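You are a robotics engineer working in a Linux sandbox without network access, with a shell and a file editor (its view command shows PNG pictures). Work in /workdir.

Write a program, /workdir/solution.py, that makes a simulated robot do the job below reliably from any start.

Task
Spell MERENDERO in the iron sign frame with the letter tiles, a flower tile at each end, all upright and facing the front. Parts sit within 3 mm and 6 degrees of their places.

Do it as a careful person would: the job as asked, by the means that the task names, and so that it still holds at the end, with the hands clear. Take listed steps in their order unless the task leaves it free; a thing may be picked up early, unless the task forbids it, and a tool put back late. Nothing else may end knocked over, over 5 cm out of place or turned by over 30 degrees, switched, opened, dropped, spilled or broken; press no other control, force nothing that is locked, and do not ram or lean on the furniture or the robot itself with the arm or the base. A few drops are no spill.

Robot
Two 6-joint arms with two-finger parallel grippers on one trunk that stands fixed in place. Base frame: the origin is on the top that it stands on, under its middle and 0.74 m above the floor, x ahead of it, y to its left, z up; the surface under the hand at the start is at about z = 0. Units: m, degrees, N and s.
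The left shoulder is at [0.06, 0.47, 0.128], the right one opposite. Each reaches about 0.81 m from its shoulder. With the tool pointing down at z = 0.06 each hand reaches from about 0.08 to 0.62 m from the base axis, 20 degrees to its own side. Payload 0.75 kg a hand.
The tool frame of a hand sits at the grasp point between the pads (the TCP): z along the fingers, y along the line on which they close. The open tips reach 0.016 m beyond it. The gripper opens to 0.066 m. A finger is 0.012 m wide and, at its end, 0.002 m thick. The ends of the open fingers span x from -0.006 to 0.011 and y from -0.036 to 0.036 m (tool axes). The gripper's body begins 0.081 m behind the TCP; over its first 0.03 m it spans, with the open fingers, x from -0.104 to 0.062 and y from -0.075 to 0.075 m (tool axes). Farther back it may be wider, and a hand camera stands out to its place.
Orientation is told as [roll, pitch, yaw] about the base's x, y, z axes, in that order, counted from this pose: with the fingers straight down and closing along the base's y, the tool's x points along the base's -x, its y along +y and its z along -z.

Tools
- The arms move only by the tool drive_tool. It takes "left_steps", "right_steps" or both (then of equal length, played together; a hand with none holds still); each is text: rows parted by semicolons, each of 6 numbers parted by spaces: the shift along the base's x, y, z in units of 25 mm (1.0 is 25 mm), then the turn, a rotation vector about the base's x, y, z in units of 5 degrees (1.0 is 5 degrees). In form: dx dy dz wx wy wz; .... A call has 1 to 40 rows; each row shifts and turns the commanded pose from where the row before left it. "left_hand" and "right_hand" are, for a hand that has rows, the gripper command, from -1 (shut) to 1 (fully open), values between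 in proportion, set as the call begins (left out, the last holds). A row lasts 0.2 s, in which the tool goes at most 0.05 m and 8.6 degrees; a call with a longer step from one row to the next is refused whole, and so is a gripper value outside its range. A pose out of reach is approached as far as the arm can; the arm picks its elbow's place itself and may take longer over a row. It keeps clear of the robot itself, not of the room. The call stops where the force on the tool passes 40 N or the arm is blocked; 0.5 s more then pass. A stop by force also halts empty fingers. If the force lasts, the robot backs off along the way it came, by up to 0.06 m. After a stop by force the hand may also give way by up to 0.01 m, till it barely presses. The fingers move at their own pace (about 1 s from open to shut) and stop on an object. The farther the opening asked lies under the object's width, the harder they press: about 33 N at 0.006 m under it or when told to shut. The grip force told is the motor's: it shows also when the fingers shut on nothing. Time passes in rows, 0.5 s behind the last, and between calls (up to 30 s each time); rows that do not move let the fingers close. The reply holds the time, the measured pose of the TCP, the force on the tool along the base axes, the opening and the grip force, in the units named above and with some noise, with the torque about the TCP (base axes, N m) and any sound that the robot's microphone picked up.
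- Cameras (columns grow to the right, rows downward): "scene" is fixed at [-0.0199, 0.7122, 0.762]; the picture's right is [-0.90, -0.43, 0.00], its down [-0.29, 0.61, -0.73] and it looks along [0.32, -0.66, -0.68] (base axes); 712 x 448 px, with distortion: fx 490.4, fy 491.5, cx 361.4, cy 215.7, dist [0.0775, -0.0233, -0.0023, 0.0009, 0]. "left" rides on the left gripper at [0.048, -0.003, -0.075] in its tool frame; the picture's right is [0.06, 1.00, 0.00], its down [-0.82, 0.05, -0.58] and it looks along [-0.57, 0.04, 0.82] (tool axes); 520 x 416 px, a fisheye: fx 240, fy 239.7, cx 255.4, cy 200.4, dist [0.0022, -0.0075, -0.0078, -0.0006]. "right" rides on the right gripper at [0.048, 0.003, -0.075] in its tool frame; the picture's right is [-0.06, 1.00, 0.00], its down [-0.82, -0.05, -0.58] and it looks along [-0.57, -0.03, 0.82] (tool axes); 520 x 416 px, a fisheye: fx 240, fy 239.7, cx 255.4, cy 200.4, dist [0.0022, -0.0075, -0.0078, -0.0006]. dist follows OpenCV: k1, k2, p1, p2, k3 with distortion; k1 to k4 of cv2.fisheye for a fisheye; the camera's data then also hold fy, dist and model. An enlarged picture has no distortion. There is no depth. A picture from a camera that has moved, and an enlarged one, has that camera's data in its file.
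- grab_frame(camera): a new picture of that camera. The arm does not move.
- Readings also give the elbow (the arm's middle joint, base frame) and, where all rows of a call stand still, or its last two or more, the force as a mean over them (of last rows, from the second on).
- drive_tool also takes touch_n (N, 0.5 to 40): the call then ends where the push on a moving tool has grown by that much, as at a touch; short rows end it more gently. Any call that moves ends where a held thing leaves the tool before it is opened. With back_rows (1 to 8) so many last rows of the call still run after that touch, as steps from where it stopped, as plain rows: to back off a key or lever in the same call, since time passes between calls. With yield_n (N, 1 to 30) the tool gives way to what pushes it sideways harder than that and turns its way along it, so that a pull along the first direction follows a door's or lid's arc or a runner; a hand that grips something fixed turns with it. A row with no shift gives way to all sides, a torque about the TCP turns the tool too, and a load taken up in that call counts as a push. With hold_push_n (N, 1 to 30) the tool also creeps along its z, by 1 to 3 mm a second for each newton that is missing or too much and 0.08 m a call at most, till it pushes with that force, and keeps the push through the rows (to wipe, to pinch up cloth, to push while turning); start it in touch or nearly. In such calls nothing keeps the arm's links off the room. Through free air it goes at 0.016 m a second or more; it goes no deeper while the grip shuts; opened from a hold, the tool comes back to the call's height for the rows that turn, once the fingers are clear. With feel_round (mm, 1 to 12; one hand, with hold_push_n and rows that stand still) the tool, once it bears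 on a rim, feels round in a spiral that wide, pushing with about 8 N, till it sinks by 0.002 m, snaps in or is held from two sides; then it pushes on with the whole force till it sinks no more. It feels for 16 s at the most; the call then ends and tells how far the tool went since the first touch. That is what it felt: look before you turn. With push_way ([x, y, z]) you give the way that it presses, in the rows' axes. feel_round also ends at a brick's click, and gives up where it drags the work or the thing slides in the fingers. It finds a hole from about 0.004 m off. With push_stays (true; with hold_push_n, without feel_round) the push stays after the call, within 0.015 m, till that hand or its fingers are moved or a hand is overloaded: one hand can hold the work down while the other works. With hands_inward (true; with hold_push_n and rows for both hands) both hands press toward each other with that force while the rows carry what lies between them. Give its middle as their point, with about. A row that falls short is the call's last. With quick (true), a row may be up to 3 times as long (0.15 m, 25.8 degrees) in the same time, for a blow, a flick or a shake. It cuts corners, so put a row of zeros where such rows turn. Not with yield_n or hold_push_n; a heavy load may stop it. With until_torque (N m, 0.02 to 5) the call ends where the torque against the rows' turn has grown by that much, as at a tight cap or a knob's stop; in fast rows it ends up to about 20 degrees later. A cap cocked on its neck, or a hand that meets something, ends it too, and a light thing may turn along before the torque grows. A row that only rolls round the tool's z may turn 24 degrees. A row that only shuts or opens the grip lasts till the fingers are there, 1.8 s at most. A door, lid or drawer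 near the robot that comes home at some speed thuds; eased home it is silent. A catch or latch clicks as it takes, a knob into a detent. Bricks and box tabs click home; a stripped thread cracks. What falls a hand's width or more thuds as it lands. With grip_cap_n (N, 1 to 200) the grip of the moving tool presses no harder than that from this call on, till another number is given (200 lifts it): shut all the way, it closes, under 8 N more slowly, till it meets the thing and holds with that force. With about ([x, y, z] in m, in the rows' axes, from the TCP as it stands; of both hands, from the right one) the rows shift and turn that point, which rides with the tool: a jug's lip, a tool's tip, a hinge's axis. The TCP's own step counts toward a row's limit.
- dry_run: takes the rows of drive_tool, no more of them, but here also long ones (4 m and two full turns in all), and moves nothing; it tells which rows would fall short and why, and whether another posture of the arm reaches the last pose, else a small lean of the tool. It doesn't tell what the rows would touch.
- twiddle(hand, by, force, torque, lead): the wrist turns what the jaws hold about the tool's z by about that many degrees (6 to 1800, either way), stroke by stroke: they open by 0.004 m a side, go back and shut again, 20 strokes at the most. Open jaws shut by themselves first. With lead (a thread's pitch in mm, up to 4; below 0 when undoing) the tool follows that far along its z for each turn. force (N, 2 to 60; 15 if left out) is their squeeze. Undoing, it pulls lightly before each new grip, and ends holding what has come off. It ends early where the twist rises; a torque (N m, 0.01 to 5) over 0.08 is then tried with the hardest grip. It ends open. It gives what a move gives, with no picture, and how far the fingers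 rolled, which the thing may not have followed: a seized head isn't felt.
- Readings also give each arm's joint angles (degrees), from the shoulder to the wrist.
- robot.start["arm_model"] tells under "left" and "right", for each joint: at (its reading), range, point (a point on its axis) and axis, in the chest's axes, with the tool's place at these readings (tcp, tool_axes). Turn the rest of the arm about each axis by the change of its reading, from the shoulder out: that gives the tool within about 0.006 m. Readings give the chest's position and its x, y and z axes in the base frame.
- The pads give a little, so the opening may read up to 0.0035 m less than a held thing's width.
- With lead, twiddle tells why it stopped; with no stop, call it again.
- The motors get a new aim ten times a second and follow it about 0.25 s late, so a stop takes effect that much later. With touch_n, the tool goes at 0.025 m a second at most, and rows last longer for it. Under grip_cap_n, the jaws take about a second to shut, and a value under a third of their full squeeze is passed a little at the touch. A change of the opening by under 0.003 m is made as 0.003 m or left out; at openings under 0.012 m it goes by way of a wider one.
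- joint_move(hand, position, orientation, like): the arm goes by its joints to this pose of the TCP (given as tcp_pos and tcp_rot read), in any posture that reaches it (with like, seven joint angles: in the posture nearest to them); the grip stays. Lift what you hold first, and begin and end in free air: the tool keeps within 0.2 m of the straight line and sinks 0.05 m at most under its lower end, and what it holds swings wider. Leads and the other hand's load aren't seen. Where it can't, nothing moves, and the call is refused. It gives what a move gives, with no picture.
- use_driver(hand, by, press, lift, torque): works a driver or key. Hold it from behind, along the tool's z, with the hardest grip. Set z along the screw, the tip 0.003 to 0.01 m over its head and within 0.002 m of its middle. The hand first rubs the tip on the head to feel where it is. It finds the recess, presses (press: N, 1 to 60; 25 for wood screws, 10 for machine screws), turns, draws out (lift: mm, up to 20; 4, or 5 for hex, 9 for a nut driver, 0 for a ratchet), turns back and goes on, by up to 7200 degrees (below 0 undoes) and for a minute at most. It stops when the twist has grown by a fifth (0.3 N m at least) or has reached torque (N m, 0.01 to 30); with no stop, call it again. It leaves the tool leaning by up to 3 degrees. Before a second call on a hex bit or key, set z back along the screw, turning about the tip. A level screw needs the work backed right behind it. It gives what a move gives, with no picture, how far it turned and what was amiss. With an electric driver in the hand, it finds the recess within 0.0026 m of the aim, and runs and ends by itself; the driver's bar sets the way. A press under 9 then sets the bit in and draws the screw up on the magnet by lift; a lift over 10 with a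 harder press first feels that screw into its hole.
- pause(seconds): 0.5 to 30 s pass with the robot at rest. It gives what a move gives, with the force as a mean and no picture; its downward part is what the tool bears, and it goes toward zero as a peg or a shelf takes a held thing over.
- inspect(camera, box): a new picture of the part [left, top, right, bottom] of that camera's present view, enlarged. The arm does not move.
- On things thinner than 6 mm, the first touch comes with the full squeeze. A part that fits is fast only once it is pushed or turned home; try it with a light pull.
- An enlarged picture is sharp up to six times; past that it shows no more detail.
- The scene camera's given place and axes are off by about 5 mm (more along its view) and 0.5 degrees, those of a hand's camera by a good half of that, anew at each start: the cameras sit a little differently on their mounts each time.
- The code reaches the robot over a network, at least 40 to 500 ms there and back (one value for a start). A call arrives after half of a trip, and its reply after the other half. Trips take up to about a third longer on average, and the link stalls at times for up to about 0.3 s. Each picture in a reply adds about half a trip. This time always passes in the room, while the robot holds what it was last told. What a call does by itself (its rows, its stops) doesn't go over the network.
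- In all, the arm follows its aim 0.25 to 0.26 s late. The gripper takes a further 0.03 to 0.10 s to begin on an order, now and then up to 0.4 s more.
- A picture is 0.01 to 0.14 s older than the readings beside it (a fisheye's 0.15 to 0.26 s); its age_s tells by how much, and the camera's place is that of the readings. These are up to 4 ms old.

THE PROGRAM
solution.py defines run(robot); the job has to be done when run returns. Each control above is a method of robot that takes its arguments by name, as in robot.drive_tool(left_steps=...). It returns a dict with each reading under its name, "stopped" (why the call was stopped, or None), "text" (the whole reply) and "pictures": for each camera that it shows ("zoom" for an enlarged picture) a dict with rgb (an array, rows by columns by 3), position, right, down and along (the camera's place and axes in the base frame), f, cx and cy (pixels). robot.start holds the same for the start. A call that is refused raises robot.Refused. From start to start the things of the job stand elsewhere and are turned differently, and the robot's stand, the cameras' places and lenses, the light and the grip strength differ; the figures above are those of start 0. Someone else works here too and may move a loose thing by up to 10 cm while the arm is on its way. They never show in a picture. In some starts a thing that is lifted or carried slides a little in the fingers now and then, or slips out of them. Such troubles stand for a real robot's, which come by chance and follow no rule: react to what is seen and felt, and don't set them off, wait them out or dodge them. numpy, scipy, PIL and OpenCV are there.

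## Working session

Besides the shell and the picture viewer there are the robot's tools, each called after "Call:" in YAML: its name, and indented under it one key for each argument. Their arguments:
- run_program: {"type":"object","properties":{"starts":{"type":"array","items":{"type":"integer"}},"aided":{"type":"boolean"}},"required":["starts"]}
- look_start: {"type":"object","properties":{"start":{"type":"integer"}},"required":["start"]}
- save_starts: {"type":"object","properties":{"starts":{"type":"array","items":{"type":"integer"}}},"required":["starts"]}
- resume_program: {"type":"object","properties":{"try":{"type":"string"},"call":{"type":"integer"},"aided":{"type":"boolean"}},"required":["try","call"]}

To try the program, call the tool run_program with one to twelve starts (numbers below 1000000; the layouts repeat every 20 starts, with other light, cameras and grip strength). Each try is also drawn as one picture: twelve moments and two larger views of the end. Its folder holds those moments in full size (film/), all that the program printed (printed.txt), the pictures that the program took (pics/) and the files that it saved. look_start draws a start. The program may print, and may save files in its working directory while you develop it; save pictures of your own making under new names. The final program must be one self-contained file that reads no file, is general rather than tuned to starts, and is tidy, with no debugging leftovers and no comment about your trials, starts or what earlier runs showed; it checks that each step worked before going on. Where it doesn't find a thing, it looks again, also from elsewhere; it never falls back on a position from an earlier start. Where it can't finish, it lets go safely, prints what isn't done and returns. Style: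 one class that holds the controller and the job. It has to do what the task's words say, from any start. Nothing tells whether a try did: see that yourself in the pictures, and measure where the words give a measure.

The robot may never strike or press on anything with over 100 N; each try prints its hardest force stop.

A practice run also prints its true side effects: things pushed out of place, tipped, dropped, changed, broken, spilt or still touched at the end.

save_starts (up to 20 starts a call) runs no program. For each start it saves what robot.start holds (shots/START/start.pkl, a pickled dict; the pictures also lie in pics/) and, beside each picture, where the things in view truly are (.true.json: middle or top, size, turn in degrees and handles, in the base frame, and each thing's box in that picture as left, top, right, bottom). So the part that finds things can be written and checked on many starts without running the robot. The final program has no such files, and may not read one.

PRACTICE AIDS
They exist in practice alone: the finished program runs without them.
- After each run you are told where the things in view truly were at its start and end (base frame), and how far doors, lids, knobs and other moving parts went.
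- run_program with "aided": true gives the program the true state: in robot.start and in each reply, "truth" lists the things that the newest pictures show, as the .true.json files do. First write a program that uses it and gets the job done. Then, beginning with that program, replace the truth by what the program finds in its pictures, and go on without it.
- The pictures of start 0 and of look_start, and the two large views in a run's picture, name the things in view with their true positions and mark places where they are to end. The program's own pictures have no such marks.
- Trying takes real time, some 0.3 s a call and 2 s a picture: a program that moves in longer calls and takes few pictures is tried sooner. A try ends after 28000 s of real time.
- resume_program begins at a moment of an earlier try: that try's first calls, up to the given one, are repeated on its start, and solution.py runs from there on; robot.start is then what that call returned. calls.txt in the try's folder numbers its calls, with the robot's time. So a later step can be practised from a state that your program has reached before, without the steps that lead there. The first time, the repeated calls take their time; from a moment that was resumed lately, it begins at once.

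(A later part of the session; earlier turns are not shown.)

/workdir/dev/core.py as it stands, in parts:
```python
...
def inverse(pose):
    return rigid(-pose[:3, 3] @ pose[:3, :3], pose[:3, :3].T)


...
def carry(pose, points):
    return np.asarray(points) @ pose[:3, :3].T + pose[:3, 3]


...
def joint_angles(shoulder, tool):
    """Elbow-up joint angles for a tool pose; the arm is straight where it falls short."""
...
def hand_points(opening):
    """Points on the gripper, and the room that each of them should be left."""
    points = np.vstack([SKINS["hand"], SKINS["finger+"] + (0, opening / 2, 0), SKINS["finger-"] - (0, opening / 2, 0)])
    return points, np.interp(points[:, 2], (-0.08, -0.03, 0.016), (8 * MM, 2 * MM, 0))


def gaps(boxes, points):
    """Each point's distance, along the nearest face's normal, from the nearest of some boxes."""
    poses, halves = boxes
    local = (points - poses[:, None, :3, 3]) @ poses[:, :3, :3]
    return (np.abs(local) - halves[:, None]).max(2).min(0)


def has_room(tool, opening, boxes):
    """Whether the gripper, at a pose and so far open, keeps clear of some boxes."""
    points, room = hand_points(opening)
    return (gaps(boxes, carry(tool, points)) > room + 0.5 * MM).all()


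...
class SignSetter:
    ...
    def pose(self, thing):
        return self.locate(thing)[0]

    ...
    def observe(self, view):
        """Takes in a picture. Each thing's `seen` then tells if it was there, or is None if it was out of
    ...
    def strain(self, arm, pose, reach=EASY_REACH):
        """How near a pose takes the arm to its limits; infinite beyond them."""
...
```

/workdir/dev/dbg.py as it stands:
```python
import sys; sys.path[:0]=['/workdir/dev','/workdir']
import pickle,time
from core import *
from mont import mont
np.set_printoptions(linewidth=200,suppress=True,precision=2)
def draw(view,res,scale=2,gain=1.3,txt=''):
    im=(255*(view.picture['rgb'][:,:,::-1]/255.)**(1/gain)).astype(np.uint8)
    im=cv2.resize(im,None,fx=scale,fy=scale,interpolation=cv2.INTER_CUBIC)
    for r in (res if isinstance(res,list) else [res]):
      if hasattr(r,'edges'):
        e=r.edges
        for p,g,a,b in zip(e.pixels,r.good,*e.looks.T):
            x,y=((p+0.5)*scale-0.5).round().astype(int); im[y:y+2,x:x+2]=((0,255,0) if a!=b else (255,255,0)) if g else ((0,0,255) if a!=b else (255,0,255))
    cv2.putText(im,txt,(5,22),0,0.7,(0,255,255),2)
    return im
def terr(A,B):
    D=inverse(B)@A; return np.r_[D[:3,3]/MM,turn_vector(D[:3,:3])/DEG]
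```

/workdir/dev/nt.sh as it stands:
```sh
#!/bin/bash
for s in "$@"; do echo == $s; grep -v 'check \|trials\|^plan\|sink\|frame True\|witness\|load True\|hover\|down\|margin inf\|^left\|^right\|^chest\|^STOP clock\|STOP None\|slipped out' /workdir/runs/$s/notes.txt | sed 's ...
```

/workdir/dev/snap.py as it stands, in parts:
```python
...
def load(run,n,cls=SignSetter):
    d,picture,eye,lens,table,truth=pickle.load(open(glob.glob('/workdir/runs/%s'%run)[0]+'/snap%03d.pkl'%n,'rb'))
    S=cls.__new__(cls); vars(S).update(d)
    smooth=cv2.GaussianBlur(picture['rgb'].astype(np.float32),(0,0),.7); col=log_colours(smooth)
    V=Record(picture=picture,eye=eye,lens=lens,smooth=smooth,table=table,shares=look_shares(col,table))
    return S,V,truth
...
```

```bash
cd /workdir; dev/nt.sh 020_start149 | head -120
```

```text
== 020_start149
c12/2 margin 55.0 
c20/8 MOVE N 5 left [34] True 
DROP N at [0.26 0.11 0.22]
   TRUE stray [0.202, 0.17, 0.004] 90 -107.0
c69/26 stray 3 True 1.0 [198.2  169.54   5.42] [-0.18 -0.98  0.02] 
c81/32 identify True 0.91 0.83 - [-0.  1.  0.] TRUE-est [ 1.74 -3.45 -0.09] tilt 90
c81/32 MOVE None None left [44] False 
c103/38 stood True 1.0 1.0 TRUE-est [ 0.62 -3.34 -0.  ] tilt 90
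c108/40 identify True 1.0 1.0 - [-0.  1.  0.] TRUE-est [ 0.74 -2.38 -0.11] tilt 90
c108/40 MOVE None None left [45] False 
c130/46 stood True 1.0 1.0 TRUE-est [ 1.12 -2.78 -0.02] tilt 90
c135/48 identify True 0.96 1.0 - [0. 1. 0.] TRUE-est [ 0.65 -2.35 -0.08] tilt 90
c135/48 MOVE None None left [47] False 
c156/54 stood True 0.97 1.0 TRUE-est [ 1.78 -2.81  0.5 ] tilt 0
c161/56 identify True 1.0 1.0 [0.54 0.29 0.54 0.92 0.45 0.36 0.42] [-0.  0.  1.] TRUE-est [ 1.76 -3.27  0.54] tilt 0
c161/56 MOVE N 5 right [1] True 
c177/61 cost 0.11964146950026452 0.001 [-0. -0. -1.] [ 0.  0. -1.] 
c188/64 seated True 1.0 1.0 [0.23 0.06 0.22] TRUE-est [-0.67 -2.79  0.4 ] tilt 0
c188/64 MOVE E 7 left [34] True 
DROP E at [0.24 0.15 0.19]
   TRUE stray [0.162, 0.12, 0.018] 90 112.0
c243/84 stray 3 True 1.0 [159.89 121.19  17.31] [-1.    0.02  0.  ] 
c258/90 identify True 1.0 1.0 - [1. 0. 0.] TRUE-est [ 1.76 -3.49  0.45] tilt 90
c263/92 identify True 1.0 1.0 [ 0.21  0.84  0.57  0.31  0.51 -0.63 -0.69] [-1. -0. -0.] TRUE-est [ 1.7  -2.5   0.24] tilt 90
c263/92 MOVE D 6 right [2] True 
DROP D at [ 0.33 -0.28  0.22]
   TRUE stray [0.242, -0.215, 0.004] 90 70.0
c320/114 stray 3 True 1.0 [ 242.51 -211.38    4.3 ] [ 0.17 -0.99  0.02] 
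c340/125 stray 3 True 0.95 [ 241.87 -212.49    5.95] [-0.04 -0.99  0.1 ] 
c352/131 identify True 1.0 1.0 [0.42 0.52 0.67 0.43 0.93 0.78 0.48] [-0. -1.  0.] TRUE-est [ 0.17 -0.64 -0.13] tilt 90
c352/131 MOVE D 6 right [24] False 
c373/137 stood True 1.0 1.0 TRUE-est [ 1.12 -2.27  0.01] tilt 90
c373/137 MOVE D 6 right [23] True 
c388/142 cost 1.919005827457472 0.015 [-0.    0.87 -0.49] [ 0.    0.87 -0.5 ] 
c398/145 seated True 1.0 1.0 [ 0.1   0.08 -0.98] TRUE-est [ 1.17 -2.1   1.69] tilt 0
c398/145 MOVE R 8 left [34] True 
c414/150 cost 0.26925062592269533 0.001 [-0.17 -0.01 -0.99] [-0.17  0.   -0.98] 
c419/152 again [ 0.14 -1.78 51.17] 
c426/153 seated True 1.0 1.0 [ 0.11 -0.    0.28] TRUE-est [ 1.19 -2.74  0.48] tilt 0
c426/153 MOVE O 9 left [2] True 
c441/158 cost 0.3016328240079309 0.001 [ 0.19 -0.01 -0.98] [ 0.17  0.   -0.98] 
c452/161 seated True 0.97 0.98 [0.2  0.16 0.12] TRUE-est [-0.   -3.29  0.66] tilt 0
c452/161 MOVE * 10 left [2] True 
c467/166 cost 0.2278833118351727 0.001 [ 0.16 -0.01 -0.99] [ 0.17  0.   -0.98] 
c479/169 seated True 0.99 1.0 [-0.03  0.33  0.08] TRUE-est [ 0.13 -3.98  0.74] tilt 0
c479/169 MOVE E 4 right [2] True 
c495/174 cost 0.13056503196769623 0.001 [ 0.2  -0.   -0.98] [ 0.17  0.   -0.98] 
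c506/177 seated True 1.0 1.0 [-0.25  0.17 -0.01] TRUE-est [ 0.78 -1.87  0.7 ] tilt 0
c506/177 MOVE R 3 right [2] True 
c521/182 cost 0.13162823510038368 0.001 [ 0.18  0.01 -0.98] [ 0.17  0.   -0.98] 
c532/185 seated True 1.0 1.0 [0.21 0.06 0.22] TRUE-est [ 0.12 -1.84  0.44] tilt 0
c532/185 MOVE E 2 right [2] True 
c547/190 cost 0.13581102587777147 0.001 [ 0.19  0.01 -0.98] [ 0.17  0.   -0.98] 
c558/193 seated True 0.96 1.0 [-0.21  0.13 -0.17] TRUE-est [ 0.67 -1.03  0.82] tilt 0
c558/193 MOVE M 1 right [2] True 
c573/198 cost 0.14056992659110526 0.001 [ 0.2   0.02 -0.98] [ 0.17  0.   -0.98] 
c584/201 seated True 1.0 1.0 [-0.41  0.55 -0.12] TRUE-est [ 0.74 -0.95  0.73] tilt 0
c584/201 MOVE * 0 left [34] False 
c606/207 stood True 1.0 1.0 TRUE-est [ 1.49 -2.18  0.48] tilt 0
c606/207 MOVE * 0 right [2] True 
c623/212 cost 0.14541726788142478 0.001 [ 0.16  0.01 -0.99] [ 0.17  0.   -0.98] 
c635/215 seated True 1.0 1.0 [ 0.2   0.21 -0.29] TRUE-est [ 0.26 -1.74  0.87] tilt 0
Setback: some tiles were not found, or could not be brought to their slots.
Setback: some tiles were not found, or could not be brought to their slots.
Setback: some tiles were not found, or could not be brought to their slots.
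Setback: some tiles were not found, or could not be brought to their slots.
Setback: some tiles were not found, or could not be brought to their slots.
Setback: some tiles were not found, or could not be brought to their slots.
Setback: some tiles were not found, or could not be brought to their slots.
Not done: E in slot 8.
```

View /workdir/runs/020_start149/film.png

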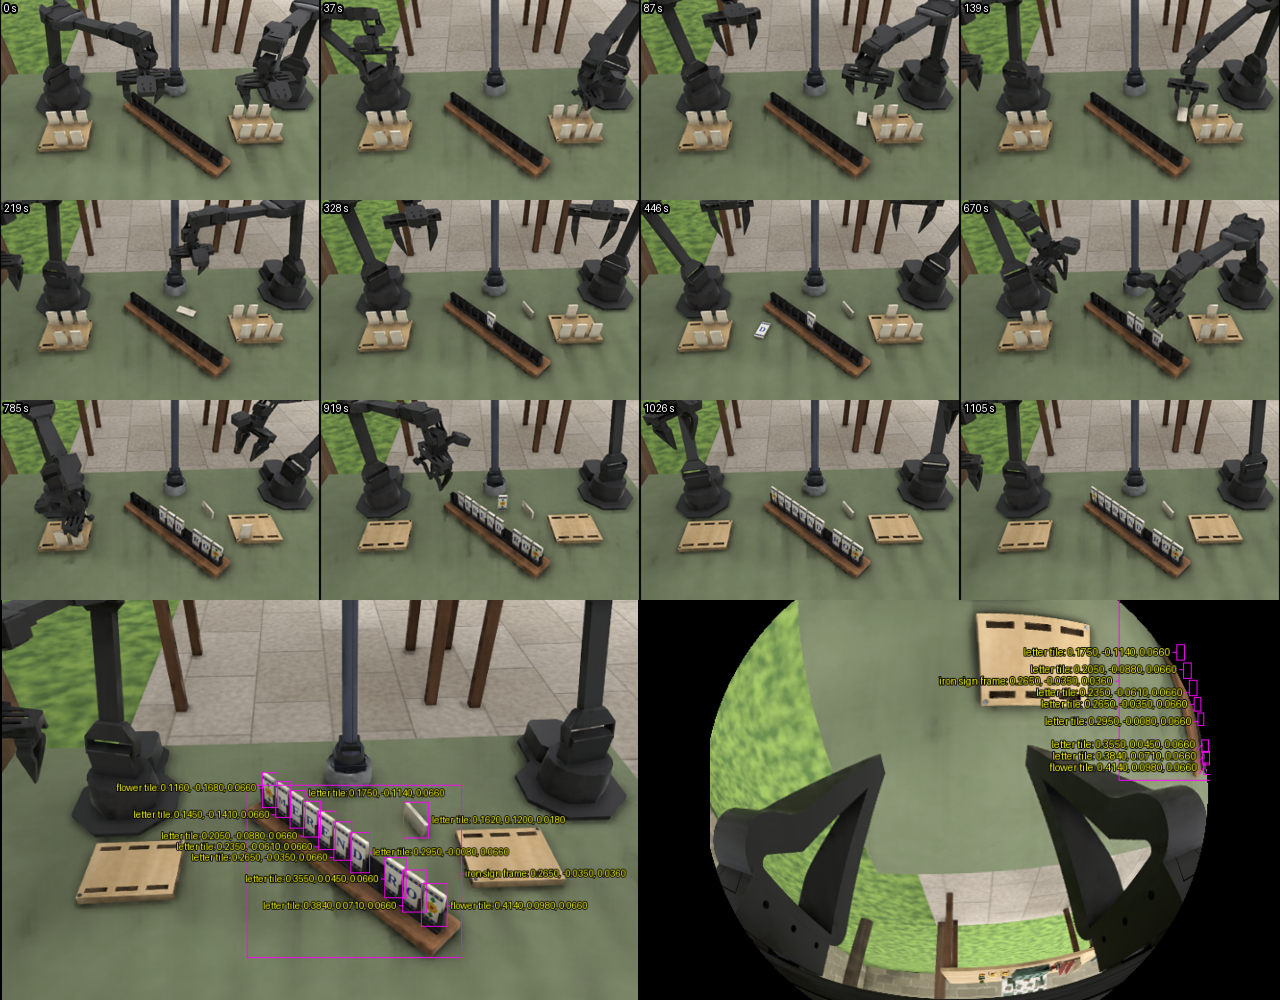

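```bash
cd /workdir; cat dev/snap.py; cat dev/t37.py; ls runs/020_start149 | grep snap | tail -2; for r in 154 122 150; do dev/nt.sh 020_start$r | grep -v "cost\|seated True\| again " | head -70; done
```

```text
from dbg import *
import devrun, glob
def load(run,n,cls=SignSetter):
    d,picture,eye,lens,table,truth=pickle.load(open(glob.glob('/workdir/runs/%s'%run)[0]+'/snap%03d.pkl'%n,'rb'))
    S=cls.__new__(cls); vars(S).update(d)
    smooth=cv2.GaussianBlur(picture['rgb'].astype(np.float32),(0,0),.7); col=log_colours(smooth)
    V=Record(picture=picture,eye=eye,lens=lens,smooth=smooth,table=table,shares=look_shares(col,table))
    return S,V,truth
def held(S): return [a for a in S.arms if a.held]
from snap import *
import time
for run,n in [('019_start154',66),('019_start154',91),('019_start159',34),('019_start159',114),('019_start172',74),('019_start172',110),('019_start159',234)]:
    S,V,T=load(run,n); S.observe(V)
    for tile in S.tiles:
        if tile.parent is None:
            P=S.pose(tile); tile.letter=None; t=time.time(); m=S.plan(tile)
            print(run,n,P[:3,3].round(3),P[2,:3].round(2),'plan',m is not None,round(time.time()-t,1))
            if abs(P[2,1])>.7:
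                class Stop(Exception): pass
                def tr(*a): raise Stop
                S.travel=tr; S.note=lambda *w: print('    ',*w)
                try: S.drag(tile)
                except Stop: pass
snap258.pkl
snap259.pkl
== 020_start154
c13/2 margin 118.5 
c29/12 MOVE N 5 left [3] True 
DROP N at [0.22 0.27 0.18]
   TRUE stray [0.317, 0.225, 0.041] 14 -90.0
   TRUE stray [0.266, 0.243, 0.02] 90 -115.0
c94/38 stray 3 True 0.87 [275.81 239.58  28.66] [-0.24 -0.97  0.03] 
c114/49 stray 3 True 0.72 [268.29 237.95  28.6 ] [0.03 0.99 0.12] 
c134/60 stray 3 True 0.75 [273.96 236.84  31.25] [-0.24 -0.94 -0.22] 
c154/71 stray 3 True 1.0 [267.97 240.65  24.98] [ 0.21  0.98 -0.03] 
c162/75 MOVE M 1 right [4] False 
DROP M at [ 0.2  -0.41  0.16]
   TRUE stray [0.317, 0.225, 0.041] 14 -90.0
   TRUE stray [0.265, -0.418, 0.02] 90 -85.0
   TRUE stray [0.266, 0.243, 0.02] 90 -115.0
c212/93 stray 3 True 0.99 [267.6  239.67  17.77] [-0.06 -1.   -0.04] 
c224/99 identify True 0.94 1.0 [0.52 0.33 0.52 0.96 0.46 0.36 0.4 ] [ 0.02 -1.    0.01] TRUE-est [-1.67 -0.95 -0.6 ] tilt 90
c236/106 stray 3 True 0.8 [ 262.47 -415.35   23.75] [-0.22 -0.97  0.  ] 
c248/112 identify True 0.62 0.95 [0.95 0.13 0.5  0.59 0.42 0.5  0.58] [ 0.16 -0.99  0.01] TRUE-est [ 0.14  2.05 -1.46] tilt 90
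c260/119 stray 2 True 0.76 [317.6  218.39  37.49] [ 0.15  0.2  -0.97] 
c280/130 stray 3 True 1.0 [318.32 222.1   42.69] [-0.03 -0.23 -0.97] 
c292/136 identify True 1.0 1.0 [0.5  0.31 0.57 0.46 0.36 0.42 0.89] [ 0.   -0.22  0.97] TRUE-est [-1.97 -1.66 -1.27] tilt 14
c292/136 MOVE * 10 left [34] False 
c313/142 stood True 1.0 1.0 TRUE-est [ 0.28 -0.48  0.49] tilt 0
c313/142 MOVE * 10 right [1] True 
c341/150 MOVE R 3 left [2] True 
DROP R at [ 0.17 -0.03  0.18]
   TRUE stray [0.174, -0.037, 0.097] 10 -93.0
c392/168 stray 3 True 0.95 [171.14 -40.51  95.81] [-0.08  0.09 -0.99] 
c402/172 MOVE E 2 left [2] True 
c429/180 MOVE R 3 right [34] True 
Setback: a slot seems to be taken.
   TRUE stray [0.172, -0.032, 0.066] 0 -93.0
c495/207 stray 2 True 0.74 [166.23 -41.19  66.95] [ 0.26  0.11 -0.96] 
c505/211 MOVE R 3 right [] True 
Setback: a slot seems to be taken.
   TRUE stray [0.172, -0.032, 0.066] 0 -93.0
c572/236 stray 3 True 0.65 [174.51 -42.3   38.33] [-0.01 -0.07 -1.  ] 
c582/240 MOVE R 3 left [2] True 
Setback: a slot seems to be taken.
   TRUE stray [0.172, -0.032, 0.066] 0 -93.0
c652/267 stray 3 True 0.95 [171.71 -26.32  69.49] [-0.22 -0.   -0.98] 
c687/283 MOVE R 3 right [34] True 
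Setback: a slot seems to be taken.
c819/340 stray 2 True 0.53 [228.56 502.86  97.28] [ 0.11 -0.63 -0.77] 
c840/350 MOVE R 3 right [33] True 
Setback: a slot seems to be taken.
c975/406 MOVE R 3 right [33] True 
Setback: a slot seems to be taken.
   TRUE stray [0.172, -0.032, 0.066] 0 -93.0
c1050/433 stray 3 True 0.91 [171.68 -35.42  67.22] [ 0.03  0.   -1.  ] 
c1064/439 identify True 1.0 1.0 - [-0.02  0.    1.  ] TRUE-est [-1.72  0.29 -0.14] tilt 0
c1068/441 identify True 1.0 1.0 - [-0.02  0.    1.  ] TRUE-est [-1.69  0.27 -0.11] tilt 0
c1072/443 identify True 1.0 1.0 - [-0.01  0.    1.  ] TRUE-est [-1.6   0.26 -0.08] tilt 0
c1072/443 MOVE None None right [3] False 
c1093/449 stood True 1.0 1.0 TRUE-est [-2.24  0.3   0.51] tilt 0
c1097/451 identify True 0.82 1.0 - [ 0. -0.  1.] TRUE-est [-1.54  0.4   0.34] tilt 0
c1101/453 identify True 0.8 0.89 - [-0.  0.  1.] TRUE-est [-1.44  0.45  0.31] tilt 0
c1106/455 identify True 0.9 1.0 [0.43 0.58 0.88 0.4  0.58 0.42 0.48] [-0.  0.  1.] TRUE-est [-1.39  0.41  0.3 ] tilt 0
c1106/455 MOVE R 3 right [34] True 
c1133/463 MOVE N 5 left [57] False 
c1155/469 stood True 0.96 1.0 TRUE-est [-2.06  0.91  0.01] tilt 90
c1155/469 MOVE N 5 right [23] True 
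c1183/477 MOVE R 8 right [34] True 
c1212/485 MOVE E 4 right [48] True 
c1239/493 MOVE * 0 left [2] True 
c1266/501 MOVE D 6 right [37] True 
c1292/509 MOVE E 7 right [34] True 
c1318/517 MOVE O 9 left [2] False 
c1340/523 stood True 1.0 1.0 TRUE-est [-1.37 -0.41  0.52] tilt 0
== 020_start122
c12/2 margin 127.49999999999999 
c20/8 MOVE M 1 right [36] True 
DROP M at [0.26 0.07 0.21]
   TRUE stray [0.25, -0.003, 0.018] 90 169.0
c84/32 stray 3 True 0.93 [248.08  -4.49  17.64] [-1.    0.05  0.01] 
c98/38 identify True 1.0 1.0 - [1.   0.01 0.  ] TRUE-est [-2.59  2.36  0.31] tilt 90
c103/40 identify False 0.26 0.52 - [1.   0.01 0.  ] TRUE-est [-2.42  2.29  0.26] tilt 90
c107/42 identify False 0.25 0.43 - [1.   0.01 0.  ] TRUE-est [-2.32  1.98  0.16] tilt 90
c107/42 MOVE * 10 left [5] True 
DROP * at [ 0.14 -0.18  0.17]
   TRUE stray [0.143, -0.18, 0.066] 0 -103.0
c160/62 stray 2 True 0.7 [ 142.98 -188.32   39.31] [-0.06  0.   -1.  ] 
c182/73 stray 3 True 0.94 [ 141.22 -181.37   71.19] [-0.09 -0.04 -0.99] 
c194/79 identify False 0.48 0.49 - [ 0.08 -0.04  1.  ] TRUE-est [ 0.34 -0.25 -0.67] tilt 0
c198/81 identify True 0.66 0.56 - [ 0.08 -0.04  1.  ] TRUE-est [ 0.24 -0.39 -0.47] tilt 0
c202/83 identify True 0.68 0.65 - [ 0.08 -0.04  1.  ] TRUE-est [ 0.22 -0.41 -0.48] tilt 0
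c202/83 MOVE None None right [2] False 
c223/89 stood True 1.0 1.0 TRUE-est [-2.18  1.18  0.51] tilt 0
c227/91 identify True 1.0 1.0 - [-0. -0.  1.] TRUE-est [-2.17  1.5   0.5 ] tilt 0
c232/93 identify True 0.99 1.0 [0.43 0.32 0.54 0.37 0.3  0.37 0.85] [-0. -0.  1.] TRUE-est [-2.18  1.27  0.45] tilt 0
c232/93 MOVE * 10 right [34] True 
c260/101 MOVE O 9 left [4] True 
DROP O at [0.32 0.21 0.23]
   TRUE stray [0.325, 0.287, 0.033] 61 -90.0
c330/129 stray 3 True 1.0 [325.59 283.93  28.23] [-0.49  0.03 -0.87] 
c350/140 stray 2 False 0.36 [296.35 327.95  22.99] [-0.24 -0.86 -0.44] 
c370/151 stray 2 True 1.0 [323.52 289.16  36.66] [-0.87 -0.01 -0.5 ] 
c382/157 identify True 0.91 0.72 [0.44 0.34 0.48 0.36 0.77 0.92 0.49] [ 0.88 -0.02  0.48] TRUE-est [-0.57 -0.05  0.19] tilt 61
c382/157 MOVE O 9 left [37] False 
Setback: the fingers missed a tile.
   TRUE stray [0.342, 0.282, 0.004] 90 -18.0
   TRUE stray [0.317, 0.323, 0.041] 14 -90.0
c459/191 stray 3 True 0.58 [327.91 296.74  28.09] [ 0.04 -0.99 -0.11] 
c479/202 stray 3 True 0.69 [317.66 321.8   37.47] [-0.01 -0.   -1.  ] 
c499/213 stray 3 True 0.91 [347.54 290.05   2.75] [-0.11 -0.99 -0.06] 
c511/219 identify True 1.0 1.0 [0.43 0.27 0.44 0.34 0.77 0.93 0.48] [ 0.   -1.    0.01] TRUE-est [-1.09  0.28 -0.12] tilt 90
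c559/244 stray 2 True 0.59 [317.68 332.04  40.6 ] [-0.22 -0.08 -0.97] 
c567/248 MOVE O 9 left [24] False 
c588/254 stood True 0.98 1.0 TRUE-est [0.75 1.41 0.01] tilt 90
c588/254 MOVE O 9 right [23] True 
c615/262 MOVE E 4 right [34] True 
c644/270 MOVE N 5 left [2] True 
c672/278 MOVE D 6 right [33] True 
c700/286 MOVE E 7 right [34] True 
c726/294 MOVE R 3 left [2] True 
c753/302 MOVE R 8 right [34] True 
c780/310 MOVE E 2 left [2] True 
Setback: some tiles were not found, or could not be brought to their slots.
   TRUE stray [0.317, 0.323, 0.041] 14 -90.0
c860/342 stray 3 True 0.97 [316.29 319.88  40.3 ] [-0.06 -0.26 -0.96] 
c872/348 identify True 0.99 0.97 [0.51 0.34 0.55 0.44 0.39 0.42 0.93] [ 0.   -0.25  0.97] TRUE-est [-1.14  0.12  0.46] tilt 14
c872/348 MOVE * 0 left [2] True 
Setback: some tiles were not found, or could not be brought to their slots.
Setback: some tiles were not found, or could not be brought to their slots.
Setback: some tiles were not found, or could not be brought to their slots.
Setback: some tiles were not found, or could not be brought to their slots.
Setback: some tiles were not found, or could not be brought to their slots.
Setback: some tiles were not found, or could not be brought to their slots.
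Setback: some tiles were not found, or could not be brought to their slots.
Not done: M in slot 2.
== 020_start150
c12/2 margin 111.0 
c24/10 MOVE N 5 left [4] True 
DROP N at [ 0.35 -0.06  0.2 ]
   TRUE stray [0.331, 0.006, 0.04] 90 12.0
c74/28 stray 3 True 1.0 [337.71   9.3   39.46] [-1.    0.07  0.03] 
c89/34 identify True 1.0 1.0 - [-1.    0.01  0.  ] TRUE-est [ 2.58 -5.61 -0.38] tilt 90
c93/36 identify True 0.97 1.0 - [-1.    0.01 -0.  ] TRUE-est [ 2.64 -5.59 -0.42] tilt 90
c98/38 identify True 1.0 1.0 - [-1.    0.01 -0.  ] TRUE-est [ 2.61 -5.69 -0.42] tilt 90
c98/38 MOVE R 3 left [3] True 
DROP R at [0.38 0.18 0.19]
   TRUE stray [0.441, 0.166, 0.004] 90 -112.0
c152/58 stray 3 True 1.0 [445.77 171.81   7.57] [-0.07  1.   -0.01] 
c164/64 identify True 1.0 1.0 [ 0.46  0.59  0.92  0.47  0.61 -0.57 -0.45] [ 0. -1. -0.] TRUE-est [ 3.2  -4.19 -0.05] tilt 90
c164/64 MOVE R 8 left [57] False 
c185/70 stood True 1.0 1.0 TRUE-est [ 2.23 -5.67  0.  ] tilt 90
c185/70 MOVE R 8 right [23] True 
c213/78 MOVE M 1 right [35] True 
DROP M at [ 0.37 -0.26  0.21]
   TRUE stray [0.371, -0.324, 0.04] 90 178.0
c272/100 stray 3 True 0.97 [ 380.21 -319.01   45.24] [-0.99  0.02 -0.13] 
c284/106 identify False 0.43 0.8 - [1.   0.02 0.07] TRUE-est [ 2.64 -8.71 -1.72] tilt 90
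c288/108 identify True 0.64 0.79 - [1.   0.02 0.05] TRUE-est [ 2.48 -8.6  -1.26] tilt 90
c292/110 identify True 0.74 0.84 - [1.   0.02 0.05] TRUE-est [ 2.41 -8.54 -1.12] tilt 90
c292/110 MOVE E 2 left [2] True 
c318/118 MOVE R 3 right [34] True 
c345/126 MOVE E 4 right [34] True 
c372/134 MOVE * 0 left [2] True 
c399/142 MOVE D 6 right [34] True 
c427/150 MOVE E 7 right [34] True 
c454/158 MOVE O 9 left [2] False 
c476/164 stood True 0.95 1.0 TRUE-est [ 0.25 -5.24  0.51] tilt 0
c476/164 MOVE O 9 right [34] True 
c505/172 MOVE * 10 left [2] False 
c528/178 stood True 0.99 1.0 TRUE-est [ 0.6  -5.17  0.5 ] tilt 0
c528/178 MOVE * 10 right [34] True 
Setback: some tiles were not found, or could not be brought to their slots.
Setback: some tiles were not found, or could not be brought to their slots.
Setback: some tiles were not found, or could not be brought to their slots.
Setback: some tiles were not found, or could not be brought to their slots.
Setback: some tiles were not found, or could not be brought to their slots.
Setback: some tiles were not found, or could not be brought to their slots.
Setback: some tiles were not found, or could not be brought to their slots.
Not done: M in slot 2, N in slot 6.
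```

```bash
cd /workdir/dev; cat > t38.py <<'EOF'
from snap import *
import time
for run,n in [('020_start149',92),('020_start122',38),('020_start150',38),('020_start150',110)]:
    S,V,T=load(run,n); S.observe(V)
    for tile in S.tiles:
        P=S.pose(tile)
        if tile.parent is None and abs(P[2,0])>.7:
            print(run,n,tile.letter,tile.slot,P[:3,3].round(3),P[2,:3].round(2),'rel frame',carry(inverse(S.pose(S.frame)),P[:3,3]).round(3))
            boxes=S.boxes(without=tile)
            for arm in S.arms:
                for k,g in enumerate(GRASPS):
                    tool=P@g.tool
                    if tool[2,2]<-0.3 and abs(tool[2,1])<.6:
                        pts,room=hand_points(g.ajar); gp=gaps(boxes,carry(tool,pts))-room
                        print('  ',arm.name,k,'dip %.2f'%-tool[2,2],'strain',round(S.strain(arm,tool),2),'span',np.linalg.norm(carry(tool,(0,0,-HAND))-arm.shoulder).round(3),np.degrees(joint_angles(arm.shoulder,tool)).round(),'room',has_room(tool,g.opening,boxes),has_room(tool,g.ajar,boxes),(gp.min()/MM).round(1),(pts[gp.argmin()]/MM).round())
EOF
python3 t38.py
```

```text
020_start149 92 None None [0.16 0.12 0.02] [ 1. -0.  0.] rel frame [0.03 0.18 0.02]
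   left 35 dip 0.34 strain 0.33 span 0.403 [-42.  37. 108. -58.  88. -32.] room False False -15.8 [ -73.   27. -106.]
   left 36 dip 0.50 strain 0.29 span 0.395 [-44.  31. 110. -53.  81. -36.] room False False -17.4 [-118.  -27. -137.]
   left 37 dip 0.64 strain 0.25 span 0.388 [-47.  25. 112. -48.  74. -42.] room False False -15.5 [-100.   27.  -90.]
   left 38 dip 0.82 strain 0.18 span 0.38 [-52.  18. 114. -38.  64. -53.] room False False -10.4 [-109.   27.  -98.]
   left 39 dip 0.91 strain 0.13 span 0.376 [-57.  15. 114. -29.  59. -63.] room False False -9.3 [-118.   27.  -90.]
   right 35 dip 0.34 strain inf span 0.738 [ 66.  82.  11.  60. 131.  66.] room False False -15.8 [ -73.   27. -106.]
   right 36 dip 0.50 strain inf span 0.726 [ 67.  79.  11.  50. 128.  62.] room False False -17.4 [-118.  -27. -137.]
   right 37 dip 0.64 strain inf span 0.711 [ 68.  77.  11.  41. 124.  59.] room False False -15.5 [-100.   27.  -90.]
   right 38 dip 0.82 strain inf span 0.686 [ 70.  73.  11.  29. 117.  56.] room False False -10.4 [-109.   27.  -98.]
   right 39 dip 0.91 strain inf span 0.667 [ 73.  71.  11.  21. 112.  56.] room False False -9.3 [-118.   27.  -90.]
020_start122 38 None None [ 0.25 -0.01  0.02] [-1.   -0.01  0.  ] rel frame [0.   0.06 0.02]
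   left 3 dip 0.35 strain inf span 0.353 [ -49.   32.  120. -113.   55.  -28.] room False False -18.2 [ -55.   35. -121.]
   left 4 dip 0.50 strain inf span 0.361 [ -51.   27.  118. -103.   44.  -40.] room False False -18.0 [-118.  -27. -137.]
   left 5 dip 0.65 strain 0.77 span 0.375 [-53.  24. 115. -85.  35. -59.] room False False -15.4 [-109.   27. -106.]
   left 6 dip 0.82 strain 0.28 span 0.407 [-58.  22. 107. -47.  33. -99.] room False False -6.8 [-30.  64. -74.]
   left 7 dip 0.91 strain 0.16 span 0.434 [ -61.   24.  100.  -25.   40. -121.] room False True 4.3 [-30.  76. -72.]
   right 3 dip 0.35 strain inf span 0.717 [ 71.  82.  11. -16. 156. -16.] room False False -18.2 [ -55.   35. -121.]
   right 4 dip 0.50 strain inf span 0.7 [ 71.  79.  11. -12. 149. -13.] room False False -18.0 [-118.  -27. -137.]
   right 5 dip 0.65 strain inf span 0.68 [ 71.  76.  11.  -9. 141. -11.] room False False -15.4 [-109.   27. -106.]
   right 6 dip 0.82 strain inf span 0.642 [ 70.  73.  11.  -6. 130. -10.] room False False -6.8 [-30.  64. -74.]
   right 7 dip 0.91 strain inf span 0.612 [ 70.  71.  11.  -4. 122.  -9.] room False True 4.3 [-30.  76. -72.]
020_start150 38 None None [0.34 0.01 0.04] [-1.    0.01 -0.  ] rel frame [-0.13  0.02  0.04]
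   left 3 dip 0.34 strain inf span 0.743 [-65.  80.  11.  35. 154.  37.] room False False -18.0 [-109.   19. -145.]
   left 4 dip 0.50 strain inf span 0.728 [-65.  77.  11.  27. 147.  31.] room False False -18.6 [-109.  -27. -121.]
   left 5 dip 0.64 strain inf span 0.709 [-65.  75.  11.  20. 141.  26.] room False False -15.5 [-118.  -27. -145.]
   left 6 dip 0.82 strain inf span 0.674 [-64.  71.  11.  13. 130.  23.] room False False -14.9 [-118.  -27.  -98.]
   left 7 dip 0.91 strain inf span 0.646 [-63.  69.  11.  10. 123.  22.] room False False -8.8 [-14. -24. -17.]
   right 3 dip 0.34 strain inf span 0.408 [ 41.  34. 107. 102.  55.  41.] room False False -18.0 [-109.   19. -145.]
   right 4 dip 0.50 strain 0.95 span 0.416 [ 42.  30. 104.  89.  46.  54.] room False False -18.6 [-109.  -27. -121.]
   right 5 dip 0.64 strain 0.52 span 0.43 [ 45.  28. 101.  71.  41.  73.] room False False -15.5 [-118.  -27. -145.]
   right 6 dip 0.82 strain 0.24 span 0.461 [ 49.  28.  92.  40.  43. 104.] room False False -14.9 [-118.  -27.  -98.]
   right 7 dip 0.91 strain 0.15 span 0.485 [ 52.  30.  85.  23.  50. 120.] room False False -8.8 [-14. -24. -17.]
020_start150 110 None None [0.34 0.01 0.04] [-1.    0.01 -0.  ] rel frame [-0.13  0.02  0.04]
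   left 3 dip 0.34 strain inf span 0.743 [-65.  80.  11.  35. 154.  37.] room False False -17.9 [-91. -27. -98.]
   left 4 dip 0.50 strain inf span 0.728 [-65.  77.  11.  27. 147.  31.] room False False -18.8 [-109.  -27. -121.]
   left 5 dip 0.64 strain inf span 0.709 [-65.  75.  11.  21. 141.  26.] room False False -15.3 [-118.  -27. -145.]
   left 6 dip 0.82 strain inf span 0.674 [-64.  71.  11.  14. 130.  23.] room False False -14.7 [-118.  -27.  -98.]
   left 7 dip 0.91 strain inf span 0.646 [-63.  69.  11.  10. 123.  21.] room False False -9.0 [-14. -24. -17.]
   right 3 dip 0.34 strain inf span 0.408 [ 41.  34. 107. 102.  55.  40.] room False False -17.9 [-91. -27. -98.]
   right 4 dip 0.50 strain 0.97 span 0.416 [ 42.  30. 105.  89.  46.  54.] room False False -18.8 [-109.  -27. -121.]
   right 5 dip 0.64 strain 0.52 span 0.43 [ 45.  28. 101.  71.  41.  72.] room False False -15.3 [-118.  -27. -145.]
   right 6 dip 0.82 strain 0.24 span 0.46 [ 49.  28.  92.  40.  42. 104.] room False False -14.7 [-118.  -27.  -98.]
   right 7 dip 0.91 strain 0.15 span 0.485 [ 52.  30.  85.  23.  50. 120.] room False False -9.0 [-14. -24. -17.]
020_start150 110 None None [ 0.38 -0.32  0.04] [1.   0.02 0.05] rel frame [0.2  0.02 0.04]
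   left 35 dip 0.39 strain inf span 0.657 [ -61.   79.   11.  -48.   34. -125.] room False False -18.7 [-73.  27. -90.]
   left 36 dip 0.54 strain inf span 0.672 [ -62.   76.   11.  -33.   43. -138.] room False False -18.9 [-100.   27.  -90.]
   left 37 dip 0.68 strain inf span 0.694 [ -63.   74.   11.  -23.   52. -146.] room False False -12.2 [-30.  30. -56.]
   left 38 dip 0.84 strain inf span 0.736 [ -65.   71.   11.  -13.   67. -153.] room False False -10.8 [-30.  30. -72.]
   left 39 dip 0.92 strain inf span 0.768 [ -66.   70.   11.   -8.   77. -156.] room False False -9.2 [-30.  27. -61.]
   right 35 dip 0.39 strain 0.24 span 0.48 [ 49.  42.  86. -40. 107. -32.] room False False -18.7 [-73.  27. -90.]
   right 36 dip 0.54 strain 0.15 span 0.468 [ 48.  36.  90. -36. 100. -33.] room False False -18.9 [-100.   27.  -90.]
   right 37 dip 0.68 strain 0.12 span 0.454 [ 46.  31.  94. -32.  92. -35.] room False False -12.2 [-30.  30. -56.]
   right 38 dip 0.84 strain 0.09 span 0.431 [ 42.  22. 100. -25.  80. -39.] room False False -10.8 [-30.  30. -72.]
   right 39 dip 0.92 strain 0.07 span 0.415 [ 38.  17. 105. -19.  72. -44.] room False False -9.2 [-30.  27. -61.]
```

```bash
cd /workdir; dev/nt.sh 020_start154 | grep -v "cost\|seated True\| again " | tail -n +71 | head -60; echo; dev/nt.sh 020_start172 | grep -v "cost\|seated True\| again " | head -70
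```

```text
c1340/523 MOVE O 9 right [34] True 
Setback: some tiles were not found, or could not be brought to their slots.
c1390/539 drag 0 True [ 267.96 -448.46   20.75] [-8.68 49.24  0.  ] 
c1409/547 stray 3 True 0.87 [ 259.98 -376.67    5.07] [ 0.07 -1.   -0.06] 
c1421/553 identify True 0.98 0.95 - [-0.12 -0.99  0.  ] TRUE-est [-2.9   1.3   3.46] tilt 90
c1425/555 identify True 0.92 0.86 - [-0.12 -0.99  0.  ] TRUE-est [-2.84  1.29  3.41] tilt 90
c1429/557 identify True 0.98 0.95 [ 0.79  0.24  0.61  0.45  0.41 -0.58 -0.38] [ 0.12 -0.99  0.  ] TRUE-est [-2.79  1.33  3.33] tilt 90
Setback: some tiles were not found, or could not be brought to their slots.
c1447/563 drag 0 False [ 255.64 -408.     10.96] [ 8.68 49.24  0.  ] 
c1447/563 drag 0.005 True [ 261.5  -374.25   13.7 ] [ 8.68 49.24  0.  ] 
STOP stopped in row 1 (right hand): the force on the tool passed its limit at 40 N (the readings are from after the stop); the commanded pos
Setback: the right arm stopped: stopped in row 1 (right hand): the force on the tool passed its limit at 40 N (the readings are from after t
   TRUE stray [0.264, -0.372, 0.013] 90 -90.0
c1491/580 stray 3 True 1.0 [ 263.26 -372.28   14.28] [ 0.54 -0.84 -0.07] 
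c1524/597 stray 3 True 0.93 [ 256.9  -363.21   26.96] [-0.87  0.45  0.22] 
c1544/608 stray 3 True 1.0 [ 263.09 -374.88    5.39] [-0.22  0.97  0.07] 
c1556/614 identify True 0.89 0.76 [0.89 0.28 0.6  0.61 0.46 0.52 0.6 ] [ 0.29 -0.96  0.01] TRUE-est [-2.4   2.22  3.42] tilt 90
c1556/614 drag 0 False [ 255.81 -407.51   13.42] [ 8.68 49.24  0.  ] 
c1556/614 drag 0.005 True [ 261.65 -373.13   13.41] [ 8.68 49.24  0.  ] 
c1575/622 stray 3 True 0.95 [ 263.8  -373.19    7.94] [-0.1  -0.99  0.06] 
Setback: some tiles were not found, or could not be brought to their slots.
   TRUE stray [0.265, -0.37, 0.013] 90 -90.0
c1619/642 stray 3 True 0.96 [ 262.2  -372.22   12.34] [-0.47 -0.88 -0.01] 
c1631/648 identify True 0.92 0.76 [0.93 0.13 0.55 0.55 0.47 0.53 0.58] [ 0.5  -0.87  0.  ] TRUE-est [-2.24  2.28  0.08] tilt 90
c1631/648 drag 0 True [ 240.85 -409.83   19.94] [25.  43.3  0. ] 
c1650/656 stray 3 True 1.0 [ 263.27 -365.95    6.12] [ 0.   -1.   -0.08] 
c1662/662 identify True 1.0 1.0 [0.92 0.19 0.54 0.56 0.41 0.49 0.55] [-0.   -1.    0.01] TRUE-est [-0.83  2.05 -0.17] tilt 90
Setback: some tiles were not found, or could not be brought to their slots.
c1680/668 drag 0 False [ 257.97 -398.12    3.34] [ 8.68 49.24  0.  ] 
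c1680/668 drag 0.005 True [ 263.79 -365.1     8.27] [ 8.68 49.24  0.  ] 
c1699/676 stray 3 True 1.0 [ 277.68 -319.32    7.09] [-0.02  1.   -0.09] 
Setback: some tiles were not found, or could not be brought to their slots.
   TRUE stray [0.279, -0.318, 0.004] 90 -91.0
c1749/698 stray 3 True 1.0 [ 276.8  -320.09    6.74] [-0.04 -1.   -0.09] 
c1784/715 stray 3 True 1.0 [ 278.06 -319.69    6.33] [ 0.03  1.   -0.09] 
Setback: some tiles were not found, or could not be brought to their slots.
Not done: M in slot 2.

== 020_start172
c12/2 margin 107.5 
c24/10 MOVE N 5 left [3] True 
DROP N at [0.2  0.28 0.08]
   TRUE stray [0.259, 0.336, 0.004] 90 72.0
c74/28 stray 3 True 1.0 [255.19 340.38   4.77] [-0.02 -1.    0.01] 
c86/34 identify True 1.0 1.0 [0.6  0.25 0.52 0.95 0.45 0.38 0.43] [-0.   -1.   -0.01] TRUE-est [ 5.11  2.89 -0.18] tilt 90
c86/34 MOVE N 5 left [24] False 
c107/40 stood True 1.0 1.0 TRUE-est [ 8.86 -0.45 -0.01] tilt 90
c107/40 MOVE N 5 right [55] True 
c122/43 frame None 1.0 1.0 
c137/48 MOVE M 1 right [34] True 
DROP M at [ 0.28 -0.33  0.22]
   TRUE stray [0.289, -0.429, 0.02] 90 180.0
   TRUE stray [0.317, -0.413, 0.041] 14 -90.0
c203/74 stray 3 True 0.51 [ 308.23 -417.96   51.42] [0.01 0.94 0.35] 
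c235/91 stray 3 False 0.43 [ 306.36 -416.42   51.14] [-0.26 -0.69 -0.67] 
c255/102 stray 3 True 0.69 [ 312.16 -417.77   51.82] [-0.76 -0.23  0.6 ] 
c287/119 stray 3 True 0.77 [ 294.63 -431.23   46.97] [ 0.65  0.63 -0.42] 
c307/129 MOVE R 3 left [2] True 
DROP R at [0.31 0.18 0.19]
   TRUE stray [0.317, 0.225, 0.041] 14 -90.0
   TRUE stray [0.289, -0.429, 0.02] 90 180.0
   TRUE stray [0.253, 0.228, 0.02] 90 -148.0
   TRUE stray [0.317, -0.413, 0.041] 14 -90.0
c372/155 stray 3 True 1.0 [251.6  232.44  21.6 ] [ 0.01 -1.    0.08] 
c394/166 stray 3 True 0.56 [ 308.25 -419.91   51.06] [ 0.68 -0.22 -0.7 ] 
c414/177 stray 3 True 1.0 [249.75 234.14  21.85] [-0.04 -1.   -0.09] 
c434/188 stray 3 True 0.72 [ 310.34 -418.51   40.42] [-0.49 -0.79 -0.37] 
c454/199 stray 3 True 0.55 [ 308.51 -418.29   45.4 ] [-0.23 -0.91 -0.36] 
c474/210 stray 3 True 1.0 [249.92 234.29  21.44] [-0.   -1.   -0.08] 
c486/216 identify True 0.83 0.5 - [-0.01  1.    0.06] TRUE-est [ 6.8   3.01 -0.04] tilt 90
c490/218 identify True 0.79 0.5 - [-0.01  1.    0.06] TRUE-est [ 6.66  3.03 -0.13] tilt 90
c494/220 identify True 1.0 1.0 - [-0.01  1.    0.06] TRUE-est [ 6.57  2.99 -0.1 ] tilt 90
c506/227 stray 3 True 0.62 [ 305.99 -412.69   52.96] [-0.18 -0.69 -0.7 ] 
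c514/231 MOVE E 2 left [2] True 
c543/239 MOVE E 4 right [34] True 
c575/247 MOVE * 0 left [2] True 
c602/255 MOVE D 6 right [34] True 
c630/263 MOVE E 7 right [34] True 
c658/271 MOVE O 9 left [2] False 
c681/277 stood True 1.0 1.0 TRUE-est [ 6.68 -1.75  0.51] tilt 0
c681/277 MOVE O 9 right [34] True 
Setback: some tiles were not found, or could not be brought to their slots.
   TRUE stray [0.317, 0.225, 0.041] 14 -90.0
   TRUE stray [0.289, -0.429, 0.02] 90 180.0
   TRUE stray [0.317, -0.413, 0.041] 14 -90.0
c753/303 stray 3 False 0.49 [ 308.62 -417.69   41.2 ] [ 0.03  0.89 -0.45] 
c773/314 stray 3 True 0.68 [265.39 164.2   13.72] [-0.67  0.74 -0.01] 
c785/320 identify False 0.0 0.06 - [0.51 0.86 0.  ] TRUE-est [-62.46  -7.26   7.13] tilt 90
c789/322 identify True 0.71 0.28 - [0.51 0.86 0.  ] TRUE-est [-62.57  -7.3    7.17] tilt 90
c793/324 identify False 0.11 0.15 - [0.51 0.86 0.  ] TRUE-est [-62.58  -7.3    7.16] tilt 90
c805/331 stray 3 True 1.0 [311.29 230.43  37.54] [-0.07  0.08 -0.99] 
c817/337 identify True 0.73 1.0 - [-0.01 -0.23  0.97] TRUE-est [6.24 2.6  0.73] tilt 14
c821/339 identify True 0.86 1.0 [0.46 0.33 0.56 0.42 0.33 0.39 0.9 ] [-0.01 -0.23  0.97] TRUE-est [6.29 2.41 0.13] tilt 14
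c846/352 stray 3 False 0.42 [ 308.42 -425.     43.33] [-0.    0.9  -0.44] 
c866/363 stray 3 False 0.38 [ 306.08 -415.2    47.02] [-0.11 -0.9  -0.41] 
c886/374 stray 3 True 0.87 [ 295.16 -421.69   21.12] [ 0.07 -0.97 -0.24] 
c894/378 MOVE None None left [13] False 
c915/384 stood True 0.98 1.0 TRUE-est [ 6.28 -2.3  -0.  ] tilt 90
c919/386 identify True 0.9 1.0 - [0. 1. 0.] TRUE-est [ 6.05 -1.93 -0.06] tilt 90
c919/386 MOVE None None right [47] False 
c941/392 stood True 0.99 1.0 TRUE-est [ 5.11 -0.48  0.5 ] tilt 0
c946/394 identify True 1.0 1.0 [0.39 0.61 0.88 0.41 0.6  0.42 0.44] [0. 0. 1.] TRUE-est [ 5.9  -1.17  0.4 ] tilt 0
c946/394 MOVE R 3 right [34] True 
c974/402 MOVE * 10 left [2] False 
c996/408 stood True 1.0 1.0 TRUE-est [ 6.76 -2.2   0.51] tilt 0
c996/408 MOVE * 10 right [34] True 
Setback: some tiles were not found, or could not be brought to their slots.
   TRUE stray [0.289, -0.429, 0.02] 90 180.0
```

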